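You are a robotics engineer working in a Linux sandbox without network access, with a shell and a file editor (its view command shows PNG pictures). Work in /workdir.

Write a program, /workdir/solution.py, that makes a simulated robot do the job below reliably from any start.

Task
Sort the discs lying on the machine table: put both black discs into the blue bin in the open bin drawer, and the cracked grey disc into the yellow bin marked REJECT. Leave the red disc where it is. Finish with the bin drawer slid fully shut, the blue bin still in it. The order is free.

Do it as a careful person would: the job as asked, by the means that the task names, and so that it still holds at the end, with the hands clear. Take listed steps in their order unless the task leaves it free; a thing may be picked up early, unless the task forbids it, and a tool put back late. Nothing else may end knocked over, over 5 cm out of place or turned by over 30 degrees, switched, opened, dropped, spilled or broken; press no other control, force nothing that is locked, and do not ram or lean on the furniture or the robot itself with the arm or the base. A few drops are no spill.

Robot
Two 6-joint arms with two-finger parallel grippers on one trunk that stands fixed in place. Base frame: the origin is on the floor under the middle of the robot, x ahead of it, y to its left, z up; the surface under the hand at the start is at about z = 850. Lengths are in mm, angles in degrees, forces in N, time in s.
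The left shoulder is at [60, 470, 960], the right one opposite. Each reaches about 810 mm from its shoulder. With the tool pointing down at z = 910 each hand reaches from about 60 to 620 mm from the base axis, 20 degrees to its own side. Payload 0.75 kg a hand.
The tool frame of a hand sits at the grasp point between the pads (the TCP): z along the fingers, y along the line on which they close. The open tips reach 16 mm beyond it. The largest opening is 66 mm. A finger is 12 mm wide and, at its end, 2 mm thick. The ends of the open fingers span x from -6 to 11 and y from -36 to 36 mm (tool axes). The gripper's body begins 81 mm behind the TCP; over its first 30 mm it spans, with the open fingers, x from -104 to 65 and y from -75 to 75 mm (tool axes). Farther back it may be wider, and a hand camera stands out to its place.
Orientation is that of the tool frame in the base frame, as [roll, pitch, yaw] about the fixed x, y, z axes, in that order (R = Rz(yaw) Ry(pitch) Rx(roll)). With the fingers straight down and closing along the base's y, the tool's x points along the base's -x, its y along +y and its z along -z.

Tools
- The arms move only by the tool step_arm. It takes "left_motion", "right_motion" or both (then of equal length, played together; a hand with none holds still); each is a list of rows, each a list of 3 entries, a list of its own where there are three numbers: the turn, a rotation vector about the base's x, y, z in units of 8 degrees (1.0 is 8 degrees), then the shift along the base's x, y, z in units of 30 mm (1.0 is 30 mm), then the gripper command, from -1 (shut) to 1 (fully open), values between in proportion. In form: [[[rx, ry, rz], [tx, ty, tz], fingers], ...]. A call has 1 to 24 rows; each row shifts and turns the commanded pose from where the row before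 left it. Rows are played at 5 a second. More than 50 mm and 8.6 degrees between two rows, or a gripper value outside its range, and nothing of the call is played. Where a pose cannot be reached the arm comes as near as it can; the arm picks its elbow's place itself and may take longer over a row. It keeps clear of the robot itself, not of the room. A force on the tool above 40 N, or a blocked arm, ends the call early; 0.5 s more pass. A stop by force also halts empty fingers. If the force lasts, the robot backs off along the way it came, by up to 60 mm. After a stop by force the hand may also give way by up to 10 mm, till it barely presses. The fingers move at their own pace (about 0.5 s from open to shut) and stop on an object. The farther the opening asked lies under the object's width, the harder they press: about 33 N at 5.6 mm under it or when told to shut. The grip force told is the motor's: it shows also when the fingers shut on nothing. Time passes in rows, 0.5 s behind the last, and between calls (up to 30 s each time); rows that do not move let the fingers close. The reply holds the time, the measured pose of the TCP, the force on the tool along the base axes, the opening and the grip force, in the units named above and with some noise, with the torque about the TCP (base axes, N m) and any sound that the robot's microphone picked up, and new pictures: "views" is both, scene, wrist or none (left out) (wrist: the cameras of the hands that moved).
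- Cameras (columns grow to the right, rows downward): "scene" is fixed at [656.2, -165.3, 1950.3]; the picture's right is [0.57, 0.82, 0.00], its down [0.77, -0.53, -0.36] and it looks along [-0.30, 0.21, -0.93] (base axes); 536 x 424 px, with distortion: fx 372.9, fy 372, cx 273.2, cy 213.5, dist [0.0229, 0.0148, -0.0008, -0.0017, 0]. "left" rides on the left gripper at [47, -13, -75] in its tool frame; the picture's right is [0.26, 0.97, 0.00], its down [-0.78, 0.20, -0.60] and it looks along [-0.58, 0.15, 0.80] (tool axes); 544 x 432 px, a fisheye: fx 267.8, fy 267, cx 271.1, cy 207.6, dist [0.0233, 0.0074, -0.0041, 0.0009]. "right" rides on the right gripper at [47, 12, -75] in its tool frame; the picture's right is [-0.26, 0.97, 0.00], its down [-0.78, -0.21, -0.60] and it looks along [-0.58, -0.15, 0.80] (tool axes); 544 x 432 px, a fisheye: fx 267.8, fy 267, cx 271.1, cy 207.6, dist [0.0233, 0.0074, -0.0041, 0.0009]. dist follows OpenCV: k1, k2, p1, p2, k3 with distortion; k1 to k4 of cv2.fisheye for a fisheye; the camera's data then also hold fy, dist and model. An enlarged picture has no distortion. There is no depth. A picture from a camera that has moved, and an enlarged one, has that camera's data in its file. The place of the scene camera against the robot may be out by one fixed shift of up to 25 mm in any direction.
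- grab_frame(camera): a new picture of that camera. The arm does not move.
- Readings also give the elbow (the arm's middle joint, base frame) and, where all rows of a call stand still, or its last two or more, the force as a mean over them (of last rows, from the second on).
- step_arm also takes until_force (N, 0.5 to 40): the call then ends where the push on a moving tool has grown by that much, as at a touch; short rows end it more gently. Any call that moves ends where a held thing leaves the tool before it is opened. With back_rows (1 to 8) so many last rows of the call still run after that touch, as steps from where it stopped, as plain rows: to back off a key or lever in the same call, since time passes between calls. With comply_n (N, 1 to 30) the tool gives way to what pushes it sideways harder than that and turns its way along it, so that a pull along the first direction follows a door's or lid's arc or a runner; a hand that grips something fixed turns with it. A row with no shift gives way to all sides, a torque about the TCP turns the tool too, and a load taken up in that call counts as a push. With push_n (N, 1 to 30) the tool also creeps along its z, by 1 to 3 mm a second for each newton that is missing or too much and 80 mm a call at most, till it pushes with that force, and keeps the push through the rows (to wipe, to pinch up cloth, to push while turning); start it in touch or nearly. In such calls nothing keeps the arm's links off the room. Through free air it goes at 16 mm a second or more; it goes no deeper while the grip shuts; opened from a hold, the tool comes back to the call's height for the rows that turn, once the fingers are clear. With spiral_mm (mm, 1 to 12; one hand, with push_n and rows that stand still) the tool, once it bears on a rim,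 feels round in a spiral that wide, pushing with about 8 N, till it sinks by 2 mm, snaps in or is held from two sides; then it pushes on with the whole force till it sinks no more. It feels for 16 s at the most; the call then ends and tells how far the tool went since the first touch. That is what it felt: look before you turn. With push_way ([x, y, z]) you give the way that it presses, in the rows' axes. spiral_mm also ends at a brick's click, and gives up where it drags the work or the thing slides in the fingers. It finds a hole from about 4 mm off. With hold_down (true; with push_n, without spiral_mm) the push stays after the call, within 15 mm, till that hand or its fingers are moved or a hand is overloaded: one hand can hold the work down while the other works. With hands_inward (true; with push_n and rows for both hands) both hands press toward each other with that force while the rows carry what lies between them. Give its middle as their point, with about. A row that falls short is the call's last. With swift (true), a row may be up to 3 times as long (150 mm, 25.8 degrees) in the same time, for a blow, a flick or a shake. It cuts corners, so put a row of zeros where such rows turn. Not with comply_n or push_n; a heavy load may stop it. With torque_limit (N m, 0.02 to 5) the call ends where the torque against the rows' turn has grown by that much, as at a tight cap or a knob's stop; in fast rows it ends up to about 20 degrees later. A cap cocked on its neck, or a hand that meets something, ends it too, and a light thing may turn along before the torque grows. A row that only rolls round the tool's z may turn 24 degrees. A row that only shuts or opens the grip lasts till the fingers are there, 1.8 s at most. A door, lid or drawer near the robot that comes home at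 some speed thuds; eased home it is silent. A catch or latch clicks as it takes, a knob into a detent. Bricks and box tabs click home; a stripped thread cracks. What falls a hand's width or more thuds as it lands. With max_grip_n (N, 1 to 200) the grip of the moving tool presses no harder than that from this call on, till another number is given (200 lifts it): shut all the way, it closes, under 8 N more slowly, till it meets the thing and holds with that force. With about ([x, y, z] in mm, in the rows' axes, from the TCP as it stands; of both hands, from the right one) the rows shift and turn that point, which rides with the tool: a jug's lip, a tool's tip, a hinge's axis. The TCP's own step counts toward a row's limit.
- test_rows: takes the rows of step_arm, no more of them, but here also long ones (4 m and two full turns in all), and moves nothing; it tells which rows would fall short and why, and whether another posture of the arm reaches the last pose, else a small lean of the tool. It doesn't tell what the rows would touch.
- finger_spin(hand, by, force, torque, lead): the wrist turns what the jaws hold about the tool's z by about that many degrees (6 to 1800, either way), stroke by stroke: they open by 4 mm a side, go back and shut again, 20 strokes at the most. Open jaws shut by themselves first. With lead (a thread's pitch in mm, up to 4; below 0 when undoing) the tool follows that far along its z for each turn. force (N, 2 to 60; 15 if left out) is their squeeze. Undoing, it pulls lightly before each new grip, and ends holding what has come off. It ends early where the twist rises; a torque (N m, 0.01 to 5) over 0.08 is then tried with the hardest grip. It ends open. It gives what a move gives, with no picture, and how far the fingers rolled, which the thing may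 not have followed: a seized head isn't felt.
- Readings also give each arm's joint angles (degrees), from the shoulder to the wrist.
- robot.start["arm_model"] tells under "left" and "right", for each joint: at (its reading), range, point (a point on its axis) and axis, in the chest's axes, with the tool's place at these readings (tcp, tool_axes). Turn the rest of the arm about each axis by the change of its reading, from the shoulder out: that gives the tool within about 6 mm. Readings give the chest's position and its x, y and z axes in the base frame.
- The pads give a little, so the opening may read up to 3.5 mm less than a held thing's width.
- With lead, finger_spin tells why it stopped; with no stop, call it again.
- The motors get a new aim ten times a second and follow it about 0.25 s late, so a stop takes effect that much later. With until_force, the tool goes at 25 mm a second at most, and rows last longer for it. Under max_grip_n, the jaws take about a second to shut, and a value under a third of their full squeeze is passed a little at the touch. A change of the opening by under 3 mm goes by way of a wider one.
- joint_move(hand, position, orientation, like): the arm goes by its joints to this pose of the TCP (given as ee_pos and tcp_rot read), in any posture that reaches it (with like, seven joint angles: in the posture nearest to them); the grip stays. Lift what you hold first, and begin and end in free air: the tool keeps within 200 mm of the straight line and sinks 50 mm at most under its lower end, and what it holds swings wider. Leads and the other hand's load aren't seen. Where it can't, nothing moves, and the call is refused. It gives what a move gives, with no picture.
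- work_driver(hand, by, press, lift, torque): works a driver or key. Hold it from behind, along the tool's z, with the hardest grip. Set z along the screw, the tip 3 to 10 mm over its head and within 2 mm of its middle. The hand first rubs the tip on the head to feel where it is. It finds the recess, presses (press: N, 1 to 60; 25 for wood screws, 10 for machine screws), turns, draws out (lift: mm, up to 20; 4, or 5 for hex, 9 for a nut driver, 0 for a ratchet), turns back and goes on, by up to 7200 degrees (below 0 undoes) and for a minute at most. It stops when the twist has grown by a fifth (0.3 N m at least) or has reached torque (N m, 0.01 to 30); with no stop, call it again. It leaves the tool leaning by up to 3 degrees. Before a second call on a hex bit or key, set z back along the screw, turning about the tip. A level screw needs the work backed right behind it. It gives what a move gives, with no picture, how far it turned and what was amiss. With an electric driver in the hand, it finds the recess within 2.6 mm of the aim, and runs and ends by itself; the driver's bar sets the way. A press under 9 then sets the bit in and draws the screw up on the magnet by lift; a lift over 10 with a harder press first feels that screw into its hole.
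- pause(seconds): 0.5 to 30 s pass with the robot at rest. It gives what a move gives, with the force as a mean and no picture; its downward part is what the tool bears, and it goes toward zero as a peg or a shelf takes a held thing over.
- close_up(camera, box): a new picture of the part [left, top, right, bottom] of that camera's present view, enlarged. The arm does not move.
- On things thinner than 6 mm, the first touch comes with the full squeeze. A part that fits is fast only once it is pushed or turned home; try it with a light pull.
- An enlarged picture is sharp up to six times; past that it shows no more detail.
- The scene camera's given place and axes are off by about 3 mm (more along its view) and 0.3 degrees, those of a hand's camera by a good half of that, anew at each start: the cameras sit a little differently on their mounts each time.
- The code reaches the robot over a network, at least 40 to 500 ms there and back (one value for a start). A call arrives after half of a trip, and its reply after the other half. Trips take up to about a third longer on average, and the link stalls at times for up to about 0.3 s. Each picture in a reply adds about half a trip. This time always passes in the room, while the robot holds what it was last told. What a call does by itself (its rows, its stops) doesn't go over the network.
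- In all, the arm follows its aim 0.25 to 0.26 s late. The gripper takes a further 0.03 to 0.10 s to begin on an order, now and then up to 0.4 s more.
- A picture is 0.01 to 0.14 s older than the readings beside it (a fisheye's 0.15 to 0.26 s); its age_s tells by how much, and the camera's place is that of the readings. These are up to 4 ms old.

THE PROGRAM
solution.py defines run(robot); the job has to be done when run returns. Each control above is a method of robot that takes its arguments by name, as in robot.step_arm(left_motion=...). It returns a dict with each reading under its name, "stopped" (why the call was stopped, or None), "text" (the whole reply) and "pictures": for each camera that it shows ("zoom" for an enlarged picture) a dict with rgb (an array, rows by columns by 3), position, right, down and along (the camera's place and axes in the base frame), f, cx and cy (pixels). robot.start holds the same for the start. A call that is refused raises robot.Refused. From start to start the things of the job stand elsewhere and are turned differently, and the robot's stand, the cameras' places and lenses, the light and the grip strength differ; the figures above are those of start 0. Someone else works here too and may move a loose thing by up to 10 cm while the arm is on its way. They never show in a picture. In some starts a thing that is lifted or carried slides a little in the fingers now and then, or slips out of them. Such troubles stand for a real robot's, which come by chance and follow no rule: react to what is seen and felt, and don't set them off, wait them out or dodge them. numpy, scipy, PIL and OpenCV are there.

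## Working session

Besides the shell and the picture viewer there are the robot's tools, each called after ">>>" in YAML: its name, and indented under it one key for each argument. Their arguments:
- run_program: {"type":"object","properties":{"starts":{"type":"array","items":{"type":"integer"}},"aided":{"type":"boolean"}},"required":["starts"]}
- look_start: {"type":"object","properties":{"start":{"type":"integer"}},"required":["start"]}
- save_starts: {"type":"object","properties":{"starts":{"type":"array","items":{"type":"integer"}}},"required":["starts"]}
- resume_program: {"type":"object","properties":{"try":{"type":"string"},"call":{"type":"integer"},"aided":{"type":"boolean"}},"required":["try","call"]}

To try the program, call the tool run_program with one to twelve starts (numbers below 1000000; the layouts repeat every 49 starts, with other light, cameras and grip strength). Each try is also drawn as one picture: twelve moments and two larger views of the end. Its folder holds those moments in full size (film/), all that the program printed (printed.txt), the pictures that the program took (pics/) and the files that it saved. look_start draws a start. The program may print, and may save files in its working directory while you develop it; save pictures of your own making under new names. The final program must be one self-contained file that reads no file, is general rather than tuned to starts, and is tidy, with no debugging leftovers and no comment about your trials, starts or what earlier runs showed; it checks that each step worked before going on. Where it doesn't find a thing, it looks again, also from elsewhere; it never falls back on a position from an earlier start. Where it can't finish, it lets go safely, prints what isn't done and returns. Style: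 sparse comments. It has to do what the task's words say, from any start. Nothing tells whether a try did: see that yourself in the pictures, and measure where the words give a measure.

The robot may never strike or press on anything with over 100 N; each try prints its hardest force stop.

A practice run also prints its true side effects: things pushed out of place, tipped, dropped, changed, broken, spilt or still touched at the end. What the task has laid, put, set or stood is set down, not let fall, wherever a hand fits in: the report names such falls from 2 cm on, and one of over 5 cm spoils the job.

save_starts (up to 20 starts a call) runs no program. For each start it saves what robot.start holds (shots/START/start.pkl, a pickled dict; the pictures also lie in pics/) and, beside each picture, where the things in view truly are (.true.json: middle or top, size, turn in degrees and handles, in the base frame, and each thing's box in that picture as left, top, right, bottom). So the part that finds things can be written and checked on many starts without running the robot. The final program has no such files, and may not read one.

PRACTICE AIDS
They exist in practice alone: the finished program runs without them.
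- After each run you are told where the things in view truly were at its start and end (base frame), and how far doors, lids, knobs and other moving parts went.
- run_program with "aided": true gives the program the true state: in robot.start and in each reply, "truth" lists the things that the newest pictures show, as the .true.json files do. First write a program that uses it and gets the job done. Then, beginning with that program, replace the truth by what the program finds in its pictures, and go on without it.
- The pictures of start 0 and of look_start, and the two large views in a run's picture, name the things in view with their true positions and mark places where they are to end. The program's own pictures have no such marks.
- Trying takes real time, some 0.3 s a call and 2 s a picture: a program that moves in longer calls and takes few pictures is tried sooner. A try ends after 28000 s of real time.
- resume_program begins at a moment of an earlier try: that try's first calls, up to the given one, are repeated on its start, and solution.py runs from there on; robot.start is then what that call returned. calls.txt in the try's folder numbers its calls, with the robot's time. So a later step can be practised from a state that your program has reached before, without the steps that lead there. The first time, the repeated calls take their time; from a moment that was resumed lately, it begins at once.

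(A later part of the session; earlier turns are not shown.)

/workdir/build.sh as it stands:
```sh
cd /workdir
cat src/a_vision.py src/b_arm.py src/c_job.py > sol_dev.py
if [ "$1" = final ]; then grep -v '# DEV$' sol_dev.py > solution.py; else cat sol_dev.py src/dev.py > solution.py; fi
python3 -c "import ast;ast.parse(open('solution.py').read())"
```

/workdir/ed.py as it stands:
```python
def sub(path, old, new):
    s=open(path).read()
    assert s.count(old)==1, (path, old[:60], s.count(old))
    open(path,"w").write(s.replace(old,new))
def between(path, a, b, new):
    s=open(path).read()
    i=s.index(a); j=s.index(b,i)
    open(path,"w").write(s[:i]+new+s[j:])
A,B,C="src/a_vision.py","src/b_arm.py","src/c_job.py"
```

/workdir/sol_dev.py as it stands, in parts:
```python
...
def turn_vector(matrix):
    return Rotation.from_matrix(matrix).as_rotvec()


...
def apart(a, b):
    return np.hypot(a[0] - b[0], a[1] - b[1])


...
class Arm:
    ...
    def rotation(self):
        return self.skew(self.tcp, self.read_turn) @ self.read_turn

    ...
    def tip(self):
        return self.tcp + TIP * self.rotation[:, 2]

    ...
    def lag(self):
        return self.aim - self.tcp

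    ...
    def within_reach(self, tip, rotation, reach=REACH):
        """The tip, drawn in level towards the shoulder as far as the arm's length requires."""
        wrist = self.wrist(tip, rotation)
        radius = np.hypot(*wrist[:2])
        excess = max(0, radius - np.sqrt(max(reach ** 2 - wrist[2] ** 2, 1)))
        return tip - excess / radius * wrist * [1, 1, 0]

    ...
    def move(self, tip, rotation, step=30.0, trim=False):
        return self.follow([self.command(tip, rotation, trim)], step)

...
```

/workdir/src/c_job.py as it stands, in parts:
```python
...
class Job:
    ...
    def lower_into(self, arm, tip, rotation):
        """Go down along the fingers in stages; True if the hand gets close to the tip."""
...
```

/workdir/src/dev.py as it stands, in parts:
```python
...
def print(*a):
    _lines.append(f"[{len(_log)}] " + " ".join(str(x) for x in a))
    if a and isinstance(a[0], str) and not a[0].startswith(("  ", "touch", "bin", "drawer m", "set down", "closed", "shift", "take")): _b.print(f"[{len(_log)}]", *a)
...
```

```bash
cd /workdir && cat src/a_vision.py
```

```text
"""Sort the discs on the machine table into their bins, then shut the bin drawer.

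The scene camera gives the layout. The hand cameras give the true lean of each hand, from the
straight edges of the room, and guide every grasp and every set-down. Lengths are in mm.
"""
import itertools
from dataclasses import dataclass, replace

import cv2
import numpy as np
from scipy.optimize import least_squares
from scipy.spatial.transform import Rotation

TABLE = 850.0
DRAWER_FLOOR = 862.0
HANDLE_Z = 886.0
HANDLE_TO_FRONT = 35.0
DISC_RADIUS, DISC_RECESS, DISC_HEIGHT = 20.0, 15.0, 5.0
BIN_FLOOR = 3.0
BIN_FOR = {"black": "blue", "grey": "yellow"}
BIN_HSV = {"blue": ((108, 135, 45), (132, 255, 255)), "yellow": ((12, 100, 45), (36, 255, 255))}
BIN_FOOT = {"blue": DRAWER_FLOOR, "yellow": TABLE}
# Bin axes: x runs from the low front lip to the back wall.
BIN_CORNERS = np.array([[x, s * y, z] for s in (1, -1) for x, y, z in (
    (66.5, 52.5, 78), (-51, 52.5, 78), (66.5, 52.5, 70), (-66.5, 46, 46), (-66.5, 46, 22),
    (-42, 49, 0), (57, 49, 0))], float)
BIN_RIM = BIN_CORNERS[[0, 1, 3, 10, 8, 7]]

TIP = 16.0
UPPER_ARM, FOREARM, WRIST_TO_TCP = 306.0, 300.0, 200.0
EASY_REACH, REACH, FULL_REACH = 586.0, 596.0, 602.0
FULL_OPEN, RELEASE_OPEN = 66.0, 45.0
UP = np.array([0.0, 0.0, 1.0])
DOWN = np.diag([-1.0, 1.0, -1.0])


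class Setback(Exception):
    """A step did not work; look again and retry."""


class Slip(Setback):
    """The held disc has left the fingers."""


def unit(v):
    return v / np.linalg.norm(v, axis=-1, keepdims=True)


def turn(vector):
    return Rotation.from_rotvec(vector).as_matrix()


def turn_vector(matrix):
    return Rotation.from_matrix(matrix).as_rotvec()


def spin(angle):
    c, s = np.cos(angle), np.sin(angle)
    return np.array([[c, -s, 0], [s, c, 0], [0, 0, 1]])


def wrap(angle):
    return (angle + np.pi) % (2 * np.pi) - np.pi


def apart(a, b):
    return np.hypot(a[0] - b[0], a[1] - b[1])


# ---------------------------------------------------------------- cameras

class View:
    """One picture with its camera model."""

    def __init__(self, picture):
        self.rgb = np.ascontiguousarray(picture["rgb"])
        self.size = np.array(self.rgb.shape[1::-1])
        self.position = np.array(picture["position"], float)
        axes = np.array([picture["right"], picture["down"], picture["along"]], float).T
        self.axes = Rotation.from_matrix(axes).as_matrix()
        self.focal = np.array([picture["f"], picture.get("fy", picture["f"])])
        self.centre = np.array([picture["cx"], picture["cy"]])
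        self.fisheye = picture.get("model") == "fisheye"
        self.dist = np.array(picture.get("dist", np.zeros(5)), float)
        self.hidden = np.zeros(self.rgb.shape[:2], bool)

    def _stretch(self, angle):
        return 1 + sum(k * angle ** (2 * i + 2) for i, k in enumerate(self.dist[:4]))

    def _distort(self, q):
        k1, k2, p1, p2, k3 = self.dist
        x, y = q[..., 0], q[..., 1]
        r = np.minimum(x * x + y * y, 2.0)
        g = 1 + r * (k1 + r * (k2 + r * k3))
        return np.stack([x * g + 2 * p1 * x * y + p2 * (r + 2 * x * x),
                         y * g + p1 * (r + 2 * y * y) + 2 * p2 * x * y], -1)

    def pixels(self, points):
        c = (np.asarray(points, float) - self.position) @ self.axes
        if not self.fisheye:
            return self._distort(c[..., :2] / c[..., 2:]) * self.focal + self.centre
        r = np.linalg.norm(c[..., :2], axis=-1, keepdims=True) + 1e-9
        angle = np.minimum(np.arctan2(r, c[..., 2:]), 1.7)
        return c[..., :2] / r * angle * self._stretch(angle) * self.focal + self.centre

    def rays(self, pixels):
        seen = (np.asarray(pixels, float) - self.centre) / self.focal
        if self.fisheye:
            angle = r = np.linalg.norm(seen, axis=-1, keepdims=True) + 1e-9
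            for _ in range(6):
                angle = r / self._stretch(angle)
            return np.concatenate([seen / r * np.sin(angle), np.cos(angle)], -1) @ self.axes.T
        q = seen
        for _ in range(6):
            q = q + seen - self._distort(q)
        return unit(np.concatenate([q, np.ones_like(q[..., :1])], -1)) @ self.axes.T

    def at_height(self, pixels, z):
        rays = self.rays(pixels)
        return self.position + rays * (z - self.position[2]) / np.minimum(rays[..., 2:], -1e-3)

    def along_sight(self, point, z):
        sight = point - self.position
        return self.position + sight * (z - self.position[2]) / sight[2]

    def sample(self, points):
        """Colours at a 2-D array of points, and which of them the picture shows."""
        uv = self.pixels(points).astype(np.float32)
        colour = cv2.remap(self.rgb.astype(np.float32), uv, None, cv2.INTER_CUBIC,
                           borderMode=cv2.BORDER_REPLICATE)
        shown = cv2.remap((~self.hidden).astype(np.uint8), uv, None, cv2.INTER_NEAREST)
        return np.clip(colour, 0, 255), shown > 0

    def cover(self, points):
        """Mask of the outline of a convex body."""
        shares = np.linspace(0, 1, 7)[:, None, None, None]
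        between = shares * points[:, None] + (1 - shares) * points[None]
        uv = np.round(self.pixels(between.reshape(-1, 3))).astype(np.int32)
        return cv2.fillConvexPoly(np.zeros(self.hidden.shape, np.uint8), cv2.convexHull(uv), 1) > 0


def grow(mask, pixels):
    return cv2.dilate(mask.astype(np.uint8), np.ones((2 * pixels + 1,) * 2, np.uint8)) > 0


def top_view(views, low, high, z, step):
    """The plane at height z from above, rows along x; earlier views take precedence."""
    x, y = np.meshgrid(np.arange(low[0], high[0], step), np.arange(low[1], high[1], step), indexing="ij")
    points = np.stack([x, y, np.full(x.shape, float(z))], -1)
    image, known = np.zeros(points.shape, np.float32), np.zeros(x.shape, bool)
    for view in reversed(views):
        colour, shown = view.sample(points)
        image[shown] = colour[shown]
        known |= shown
    return image, known, points


def straight_edges(view):
    """Straight edges in a hand picture: normals of their planes of sight, and their lengths."""
    focal, middle = 300.0, np.array([450.0, 310.0])

    def sights(uv):
        return np.concatenate([uv - middle, np.full(uv.shape[:-1] + (1,), focal)], -1) @ view.axes.T

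    grid = np.stack(np.meshgrid(np.arange(900.0), np.arange(700.0)), -1)
    colour, shown = view.sample(view.position + sights(grid))
    shown = ~grow(~shown, 5)
    grey = (255 * (colour.mean(-1) / 255) ** 0.7).astype(np.uint8)
    found = cv2.createLineSegmentDetector().detect(grey)[0]
    if found is None:
        return np.zeros((0, 3)), np.zeros(0)
    ends = found.reshape(-1, 2, 2).astype(float)
    shares = np.linspace(0, 1, 9)[:, None]
    along = np.round(ends[:, :1] * shares + ends[:, 1:] * (1 - shares)).astype(int)
    ends = unit(sights(ends[shown[along[..., 1].clip(0, 699), along[..., 0].clip(0, 899)].mean(1) > 0.7]))
    normals = np.cross(ends[:, 0], ends[:, 1])
    lengths = np.linalg.norm(normals, axis=1)
    return unit(normals[lengths > 0.04]), lengths[lengths > 0.04]


# ---------------------------------------------------------------- discs

@dataclass
class Disc:
    kind: str
    top: np.ndarray
    score: float
    shade: float = 0.0

    @property
    def foot(self):
        return self.top - DISC_HEIGHT * UP


def judge_disc(image, known, row, column, step):
    """A disc's kind (None if unclear) and its shade: its brightness against the ground around it."""
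    rows, columns = np.ogrid[:image.shape[0], :image.shape[1]]
    r = np.hypot(rows - row, columns - column) * step
    inside, rim, around = (image[known & (r >= a) & (r < b)] for a, b in ((0, 13), (16, 18.5), (24, 30)))
    if len(inside) < 0.5 * (r < 13).sum() or min(len(rim), len(around)) < 10:
        return None, 0.0
    colour = np.median(inside, 0)
    shade = colour.max() / max(1, np.percentile(around.max(-1), 70))
    if colour[0] > 1.7 * colour[1:].max() and colour[0] > 70:
        return "red", shade
    if np.ptp(colour) > 0.3 * colour.max() + 6:
        return None, shade
    if shade < 0.44:
        return "black", shade
    return ("grey" if np.percentile(rim.mean(-1), 25) > 0.65 * colour.mean() and shade < 1.5 else None), shade


def find_discs(views, low, high, z, step=1.0):
    """Discs with their tops near height z, found as rings of edges, best first; the kind is None if unclear."""
    image, known, points = top_view(views, low, high, z, step)
    smooth = cv2.GaussianBlur(np.log(image + 25), (0, 0), 0.8 / step)
    gx, gy = np.gradient(smooth, step, axis=(0, 1))
    energy = (gx ** 2 + gy ** 2).mean(-1) + 0.012 ** 2
    usable = ~grow(~known, 2)
    cos2, sin2 = (usable * m.mean(-1) / energy for m in (gx ** 2 - gy ** 2, 2 * gx * gy))
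    reach = int(26 / step)
    dx, dy = np.mgrid[-reach:reach + 1, -reach:reach + 1] * step
    angle = np.arctan2(dy, dx)

    def ring(radius):
        band = np.exp(-0.5 * ((np.hypot(dx, dy) - radius) / 0.8) ** 2)
        band /= band.sum()
        return cv2.filter2D(cos2, -1, band * np.cos(2 * angle)) + cv2.filter2D(sin2, -1, band * np.sin(2 * angle))

    score = np.zeros(known.shape)
    for scale in (0.94, 1.0, 1.06):
        outer, inner = ring(scale * DISC_RADIUS), ring(scale * DISC_RECESS)
        score = np.maximum(score, np.maximum(0.85 * outer + 0.15 * inner, 0.5 * (outer + inner)))
    peaks = np.argwhere((score > 0.42) & (score >= cv2.dilate(score, np.ones((reach, reach)))))
    discs = []
    for row, column in peaks:
        kind, shade = judge_disc(image, known, row, column, step)
        discs.append(Disc(kind, points[row, column], score[row, column], shade))
    return sorted(discs, key=lambda d: -d.score)


def refine_disc(view, disc):
    """Fit the rims of a disc in a near picture; their size gives its height."""
    step, span = 0.25, 32
    image, known, _ = top_view([view], disc.top - span, disc.top + span, disc.top[2], step)
    shade = cv2.GaussianBlur(np.log(image.max(-1) + 25), (0, 0), 0.4 / step)
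    gradient = np.stack(np.gradient(shade, step), -1) * ~grow(~known, 4)[..., None]
    sight = view.position - disc.top
    angles = np.radians(np.arange(0, 360, 5))
    out = np.stack([np.cos(angles), np.sin(angles)], -1)
    wall = np.maximum(0, out @ sight[:2] - DISC_RADIUS) * DISC_HEIGHT / (sight[2] + DISC_HEIGHT)
    # Each rim: directions, radius, and whether it brightens outwards (1), darkens (-1) or may do either (0).
    rims = [(out, DISC_RADIUS + wall, 1)]
    if disc.kind == "grey":
        near = wall > 0.6
        rims = [(out[near], DISC_RADIUS + wall[near], 1), (out[near], DISC_RADIUS, -1),
                (out[~near], DISC_RADIUS, 0), (out, DISC_RECESS, 1)]

    def contrast(trials, ways, radii, sense):
        at = (trials[:, None, :2] + ways * np.reshape(radii, (-1, 1)) * (1 + trials[:, None, 2:] / DISC_RADIUS) + span) / step
        slope = (cv2.remap(gradient, at[..., ::-1].astype(np.float32), None, cv2.INTER_LINEAR) * ways).sum(-1)
        return np.tanh((slope * sense if sense else np.abs(slope)) / (0.12 if disc.kind == "grey" else 0.5))

    best = np.zeros(3)
    for spacing, reach in ((0.4, 11), (0.1, 4)):
        trials = best + spacing * np.array(list(itertools.product(*[range(-reach, reach + 1)] * 2, range(-7, 8))))
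        scores = np.concatenate([contrast(trials, *rim) for rim in rims if len(rim[0])], 1).mean(1)
        scores *= 1 - (trials[:, 2] / DISC_RADIUS * sight[2] / 45) ** 2
        best = trials[scores.argmax()]
    top = view.position + (best * [1, 1, 0] - sight) / (1 + best[2] / DISC_RADIUS)
    return replace(disc, top=top, score=scores.max())


# ---------------------------------------------------------------- bins and drawer

@dataclass
class Bin:
    foot: np.ndarray
    yaw: float
    match: float = 0.0

    def place(self, points):
        return self.foot + np.asarray(points, float) @ spin(self.yaw).T

    def holds(self, point):
        x, y, _ = (point - self.foot) @ spin(self.yaw)
        return abs(x) < 62 and abs(y) < 45


def bin_mask(rgb, colour):
    return cv2.inRange(cv2.cvtColor(cv2.GaussianBlur(rgb, (0, 0), 0.7), cv2.COLOR_RGB2HSV), *BIN_HSV[colour]) > 0


def bin_blob(view, colour, low, high):
    """Mask of the biggest patch of the bin's colour that lies over the given area."""
    mask = cv2.morphologyEx((bin_mask(view.rgb, colour) & ~view.hidden).astype(np.uint8),
                            cv2.MORPH_OPEN, np.ones((3, 3), np.uint8))
    count, labels, stats, middles = cv2.connectedComponentsWithStats(mask)
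    best, best_area = None, 3000.0
    for label in range(1, count):
        point = view.at_height(middles[label], BIN_FOOT[colour] + 45)
        area = stats[label, cv2.CC_STAT_AREA] * (np.linalg.norm(point - view.position) / view.focal[0]) ** 2
        if area > best_area and (point[:2] > low).all() and (point[:2] < high).all():
            best, best_area = labels == label, area
    return best


def fit_bin(view, colour, low, high):
    """Pose of a bin from its outline, or None. Whatever the robot hides counts neither way."""
    blob = bin_blob(view, colour, low, high)
    if blob is None:
        return None
    contour = max(cv2.findContours(blob.astype(np.uint8), cv2.RETR_EXTERNAL, cv2.CHAIN_APPROX_NONE)[0], key=len)
    blob = cv2.fillPoly(blob.astype(np.uint8), [contour], 1) > 0
    unknown = (view.hidden | ((view.rgb.max(-1) < 75) & ~blob))
    unknown[[0, -1]] = unknown[:, [0, -1]] = True
    contour = contour[:, 0]
    edge = contour[~grow(view.hidden, 3)[contour[:, 1], contour[:, 0]]
                   & (contour > 1).all(1) & (contour < view.size - 2).all(1)]
    if len(edge) < 30:
        return None
    z = BIN_FOOT[colour]
    middle = view.at_height(np.argwhere(blob).mean(0)[::-1], z + 50)
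    depth = np.linalg.norm(middle - view.position)
    ahead = (middle - view.position) / depth
    across = unit(np.cross(ahead, view.axes[:, 0]))
    frame = np.stack([across, np.cross(ahead, across), ahead], 1)

    def flat(sights):
        c = sights @ frame
        return depth * c[:, :2] / np.maximum(c[:, 2:], 1e-3)

    outline = flat(view.rays(edge[::max(1, len(edge) // 150)]))

    def pose(p, match=0.0):
        return Bin(np.array([p[0], p[1], z]), wrap(p[2]), match)

    def misfit(p, scale):
        corners = flat(pose(p).place(BIN_CORNERS) - view.position)
        hull = corners[cv2.convexHull(corners.astype(np.float32), returnPoints=False)[:, 0]]
        normals = unit(np.roll(hull, -1, 0) - hull) @ [[0, -1], [1, 0]]
        outside = (outline @ normals.T - (hull * normals).sum(1)).max(1)
        return np.sign(outside) * scale * np.sqrt(np.log1p((outside / scale) ** 2))

    fits = []
    for yaw in np.radians(np.arange(0, 360, 45)):
        p = np.array([middle[0], middle[1], yaw])
        for scale in (6.0, 1.2):
            fit = least_squares(misfit, p, args=(scale,), method="lm", x_scale=[1, 1, 0.02], ftol=1e-3, max_nfev=80)
            p = fit.x
        model = view.cover(pose(p).place(BIN_CORNERS))
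        overlap = (model & blob & ~unknown).sum() / max(1, ((model | blob) & ~unknown).sum())
        fits.append((overlap + 0.3 * np.exp(-fit.fun ** 2).mean(), pose(p, overlap)))
    return max(fits, key=lambda f: f[0])[1]


def tint(rgb, colour):
    red, green, blue = np.moveaxis(rgb.astype(np.float32), -1, 0)
    return blue - np.maximum(red, green) if colour == "blue" else np.minimum(red, green) - blue


def trace_bin(view, colour, guess):
    """Refine a bin's pose in a near picture by the sharp step in colour at its rim, which reflections lack."""
    inside = view.cover(guess.place(BIN_RIM)) & ~view.hidden & bin_mask(view.rgb, colour)
    if inside.sum() < 1000:
        return Bin(guess.foot, guess.yaw)
    strength = tint(view.rgb, colour)
    strength = np.clip(strength / np.median(strength[inside]), 0, 1.3)
    rim = np.concatenate([np.linspace(a, b, int(np.linalg.norm(b - a) / 3) + 1, endpoint=False)
                          for a, b in zip(BIN_RIM, np.roll(BIN_RIM, -1, 0))])
    uv = view.pixels(guess.place(rim))
    normals = unit(np.roll(uv, -1, 0) - uv) @ [[0, -1], [1, 0]]
    normals *= np.sign(((uv - uv.mean(0)) * normals).sum())

    def steps(feet, yaw, width):
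        smooth = cv2.GaussianBlur(strength, (0, 0), 0.6 * width)
        at = view.pixels(feet[:, None] + rim @ spin(yaw).T).astype(np.float32)
        inner, outer = (cv2.remap(smooth, (at + d * normals).astype(np.float32), None, cv2.INTER_LINEAR)
                        for d in (-width, width))
        shown = cv2.remap((~view.hidden).astype(np.uint8), at, None, cv2.INTER_NEAREST) > 0
        return np.maximum(inner - outer, 0) * shown, shown

    foot, yaw = guess.foot, guess.yaw
    for spacing, reach, width in ((2.5, 9, 3.0), (0.75, 4, 1.5)):
        feet = foot + spacing * np.array(list(itertools.product(*[range(-reach, reach + 1)] * 2, range(-4, 5))))
        yaws = yaw + spacing * np.radians(0.7) * np.arange(-3, 4)
        scores = np.array([np.tanh(steps(feet, angle, width)[0] / 0.25).mean(1) for angle in yaws])
        scores *= 1 - (((feet - [*guess.foot[:2], BIN_FOOT[colour]]) / [90, 90, 60]) ** 2).sum(1)
        best_yaw, best_foot = np.unravel_index(scores.argmax(), scores.shape)
        foot, yaw = feet[best_foot], yaws[best_yaw]
    step, shown = (a[0] for a in steps(foot[None], yaw, 3.0))
    found = normals[step > 0.25]
    pinned = np.linalg.eigvalsh(found.T @ found)[0] > 6
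    return Bin(foot, yaw, len(found) / shown.sum() if pinned else 0.0)


def floor_covered(view, colour, bin_):
    """Area of the bin's floor, in square mm, on which something of another colour is seen."""
    x, y = np.mgrid[-42:54, -38:39]
    rgb, shown = view.sample(bin_.place(np.stack([x, y, np.full(x.shape, BIN_FLOOR + DISC_HEIGHT)], -1)))
    strength = tint(rgb, colour)[shown]
    return (strength < 0.35 * np.percentile(strength, 85)).sum() if shown.any() else 0


def find_handle(views, low, high):
    """Middle of the drawer's handle, a dark U lying open towards the drawer, or None."""
    image, known, points = top_view(views, low, high, HANDLE_Z, 1.0)
    shade = np.log(cv2.GaussianBlur(image.max(-1), (0, 0), 1) + 25)
    shade[~known] = np.median(shade[known]) if known.any() else 0

    def darker(distance, axis):
        sides = np.minimum(np.roll(shade, distance, axis), np.roll(shade, -distance, axis))
        return np.clip(sides - shade, 0, 0.35) / 0.35

    bar = cv2.blur(darker(9, 0), (100, 3))
    legs = np.roll(cv2.blur(darker(9, 1), (3, 14)), -19, 0)
    score = 0.6 * bar + 0.2 * (np.roll(legs, 60, 1) + np.roll(legs, -60, 1))
    score = cv2.GaussianBlur(score, (0, 0), 1.5)
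    row, column = np.unravel_index(score.argmax(), score.shape)
    return points[row, column] if score[row, column] > 0.45 else None
```

```bash
cd /workdir && sed -n '/def pick(self/,/def spot_bin/p' src/c_job.py; cat t19.py; ls runs | tail -30
```

```text
    def pick(self, arm, disc, rotation, opening):
        # A leaning finger meets the table with one corner; that corner should be beside the disc's middle.
        lean, along = rotation[2, 0], rotation[:, 2]
        ends = 5 * abs(lean) * UP + np.clip(12 * lean, -2.5, 2.5) * rotation[:, 0]
        self.rise(arm)
        arm.grip = 2 * opening / FULL_OPEN - 1
        # The drawer's front hides a disc behind it, unless the camera is straight above.
        screened = self.in_drawer(disc.top)
        self.travel(arm, disc.foot + ends - 95 * along - screened * 40 * rotation[:, 0], rotation)
        self.check_bins()
        disc = self.spot_disc(arm, disc, 25)
        if screened:
            for height in (95, 75):
                arm.go(disc.foot + ends - height * along, rotation, step=10, trim=True)
        for _ in range(3):
            arm.go(disc.foot + ends - 52 * along, rotation, step=15, trim=True)
            arm.go(disc.foot + ends - 28 * along, rotation, step=10, trim=True)
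            disc = disc if screened else self.spot_disc(arm, disc, 20)
            arm.go(disc.foot + ends - 15 * along, rotation, step=5, trim=True)
            arm.move(disc.foot + ends + 6 * UP, rotation, step=3, trim=True)
            self.press_down(arm, disc.foot[2] + ends[2])
            disc = disc if screened else self.spot_disc(arm, disc, 20)
            miss = (arm.tip - disc.foot - ends) @ rotation
            print("touch miss", miss.round(1), "tilt", np.degrees(turn_vector(rotation.T @ arm.rotation)).round(1), "foot", disc.foot.round(1), "lag", arm.lag.round(1))  # DEV
            if abs(miss[0]) < 4.5 and abs(miss[1]) < opening / 2 - DISC_RADIUS and miss[2] > -11:
                break
            arm.go(arm.within_reach(disc.foot + ends - 110 * along, rotation), rotation, step=15)
        else:
            raise Setback("the fingers did not come down beside the disc")
        arm.set_fingers(0)
        print("closed", arm.width)  # DEV
        if not 34 < arm.width < 43:
            raise Setback("the fingers did not close on the disc")
        arm.holding = True

    # ---- placing

    def plan_set_down(self, arm, bin_, pile):
        """The lowest roomy pose for letting go in a bin: (cost, tip, rotation), or None."""
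        boxes = bin_walls(bin_) + [box for box in self.obstacles() if not bin_.holds(box.origin)]
        grounds = [(np.maximum(relief(boxes, bin_, margin), BIN_FLOOR + pile + 1), price)
                   for margin, price in ((1, 22), (3, 11), (5, 5), (8, 2), (11, 0))]
        spots = np.array(list(itertools.product(range(-36, 34, 3), range(-12, 13, 4))))
        bearing = arm.bearing(bin_.foot)
        best = (np.inf, None, None)
        for lean, yaw, side in itertools.product(range(0, 43, 3), range(0, 360, 15), (0, -20, 20)):
            rotation = leaning(bin_.yaw + np.radians(yaw), np.radians(lean), bearing + np.radians(side))
            if (side and not lean) or arm.stretch(bin_.foot, rotation) > REACH + 30:
                continue
            twist = abs(arm.twist(bin_.foot, rotation)[0])
            if twist > np.radians(150) or 0.15 * lean + twist > best[0]:
                continue
            local = LOADED_HAND @ rotation.T @ spin(bin_.yaw)
            cells = spots[:, None] + np.round(local[:, :2]).astype(int) + RELIEF_SPAN
            for ground, price in grounds:
                heights = (ground[cells[..., 0], cells[..., 1]] - local[:, 2]).max(1)
                tips = bin_.place(np.column_stack([spots, heights]))
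                stretch = np.maximum(*(arm.stretch(tips - d * rotation[:, 2], rotation) for d in (0, 50)))
                cost = (np.interp(heights, [0, 20, 38, 68], [0, 10, 28, 100], right=np.inf)
                        + np.interp(stretch, [EASY_REACH, REACH], [0, 3], right=np.inf)
                        + 0.15 * lean + twist + 0.05 * np.abs(spots).sum(1))
                if cost.min() >= best[0]:
                    break
                if cost.min() + price < best[0]:
                    best = (cost.min() + price, tips[cost.argmin()], rotation)
        return best if np.isfinite(best[0]) else None

    def spot_bin(self, arm, colour):
import re,glob,sys,numpy as np
num=lambda t: np.array([float(x) for x in re.findall(r"-?\d+\.?\d*",t)])
for f in sorted(glob.glob(sys.argv[1])):
    seqs=[];cur=None;prev=""
    for line in open(f):
        m=re.search(r"lower (\d+) \[(.*?)\] \[.*?\] \[(.*?)\]",line)
        if m:
            if cur is None: cur=["L" if "stepped" in prev else "r"]; seqs.append(cur)
            cur.append((int(m[1]),num(m[2])[2],num(m[3])[2]))
        else: cur=None
        prev=line
    out=[]
    for s in seqs:
        h,e,lag=s[-1]
        if h or abs(e)>5: out.append("%s h%d e%.0f lag%.0f"%(s[0],h,e,lag))
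    print(f[5:16],len(seqs),out)
014_start58
014_start59
014_start60
015_start51
016_start51
017_start51
018_start61
018_start62
018_start63
018_start64
018_start65
018_start66
018_start67
018_start68
018_start69
018_start70
018_start71
018_start72
019_start73
019_start74
019_start75
019_start76
019_start77
019_start78
019_start79
019_start80
019_start81
019_start82
019_start83
019_start98
```

```bash
cd /workdir && cp -r src src_v11 && python3 - <<'E'
from ed import *
between(C, "    def lower_into(self", "    def plan_step_over", '''    def lower_into(self, arm, tip, rotation):
        """Go down along the fingers in stages; True if the hand gets close to the tip."""
        along = rotation[:, 2]
        for height in (100, 75, 52, 34, 20, 9, 0, 0):
            goal = arm.within_reach(tip - height * along, rotation)
            if goal[2] > arm.tip[2] - 5 and (height or np.linalg.norm(goal - arm.tip) < 6):
                continue
            free = arm.move(goal, rotation, step=10 if height > 50 else 5, trim=True)
            print("  lower", height, ((arm.tip - goal) @ rotation).round(1), np.degrees(turn_vector(rotation.T @ arm.rotation)).round(1), arm.lag.round(1))  # DEV
            # Friction alone can hold the hand back, but only while the command still lies above it.
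            if not free or (height < 25 and (goal - arm.tip) @ along > 11 and arm.lag @ along > 8):
                break
        return arm.tip[2] - tip[2] < 12 and apart(arm.tip, tip) < 15

''')
E
bash build.sh && python3 t19.py "runs/01[89]*/dev.txt"
```

```text
018_start61 7 []
018_start62 8 ['r h0 e-16 lag-4', 'r h0 e-8 lag3', 'r h20 e-13 lag11', 'L h0 e-5 lag-0']
018_start63 7 []
018_start64 6 []
018_start65 7 []
018_start66 6 []
018_start67 6 ['r h0 e-10 lag-0']
018_start68 7 ['r h20 e-13 lag11']
018_start69 6 ['r h0 e-6 lag-2']
018_start70 7 ['r h20 e-14 lag13']
018_start71 6 []
018_start72 6 ['r h0 e-10 lag2']
019_start73 7 []
019_start74 8 ['r h20 e-18 lag7']
019_start75 7 ['L h0 e-7 lag-1']
019_start76 8 ['r h0 e7 lag12', 'L h0 e-5 lag-2', 'r h0 e-12 lag-4']
019_start77 9 ['r h20 e-16 lag-26', 'r h9 e-14 lag-0']
019_start78 6 []
019_start79 6 []
019_start80 6 ['L h0 e8 lag3']
019_start81 6 []
019_start82 6 []
019_start83 14 ['r h20 e-13 lag13', 'r h20 e-16 lag1', 'r h9 e-15 lag-0', 'r h9 e-12 lag9', 'r h9 e-12 lag6', 'r h9 e-12 lag-1', 'r h20 e-19 lag-3', 'r h20 e-16 lag8']
019_start98 7 ['r h9 e-14 lag3']
```

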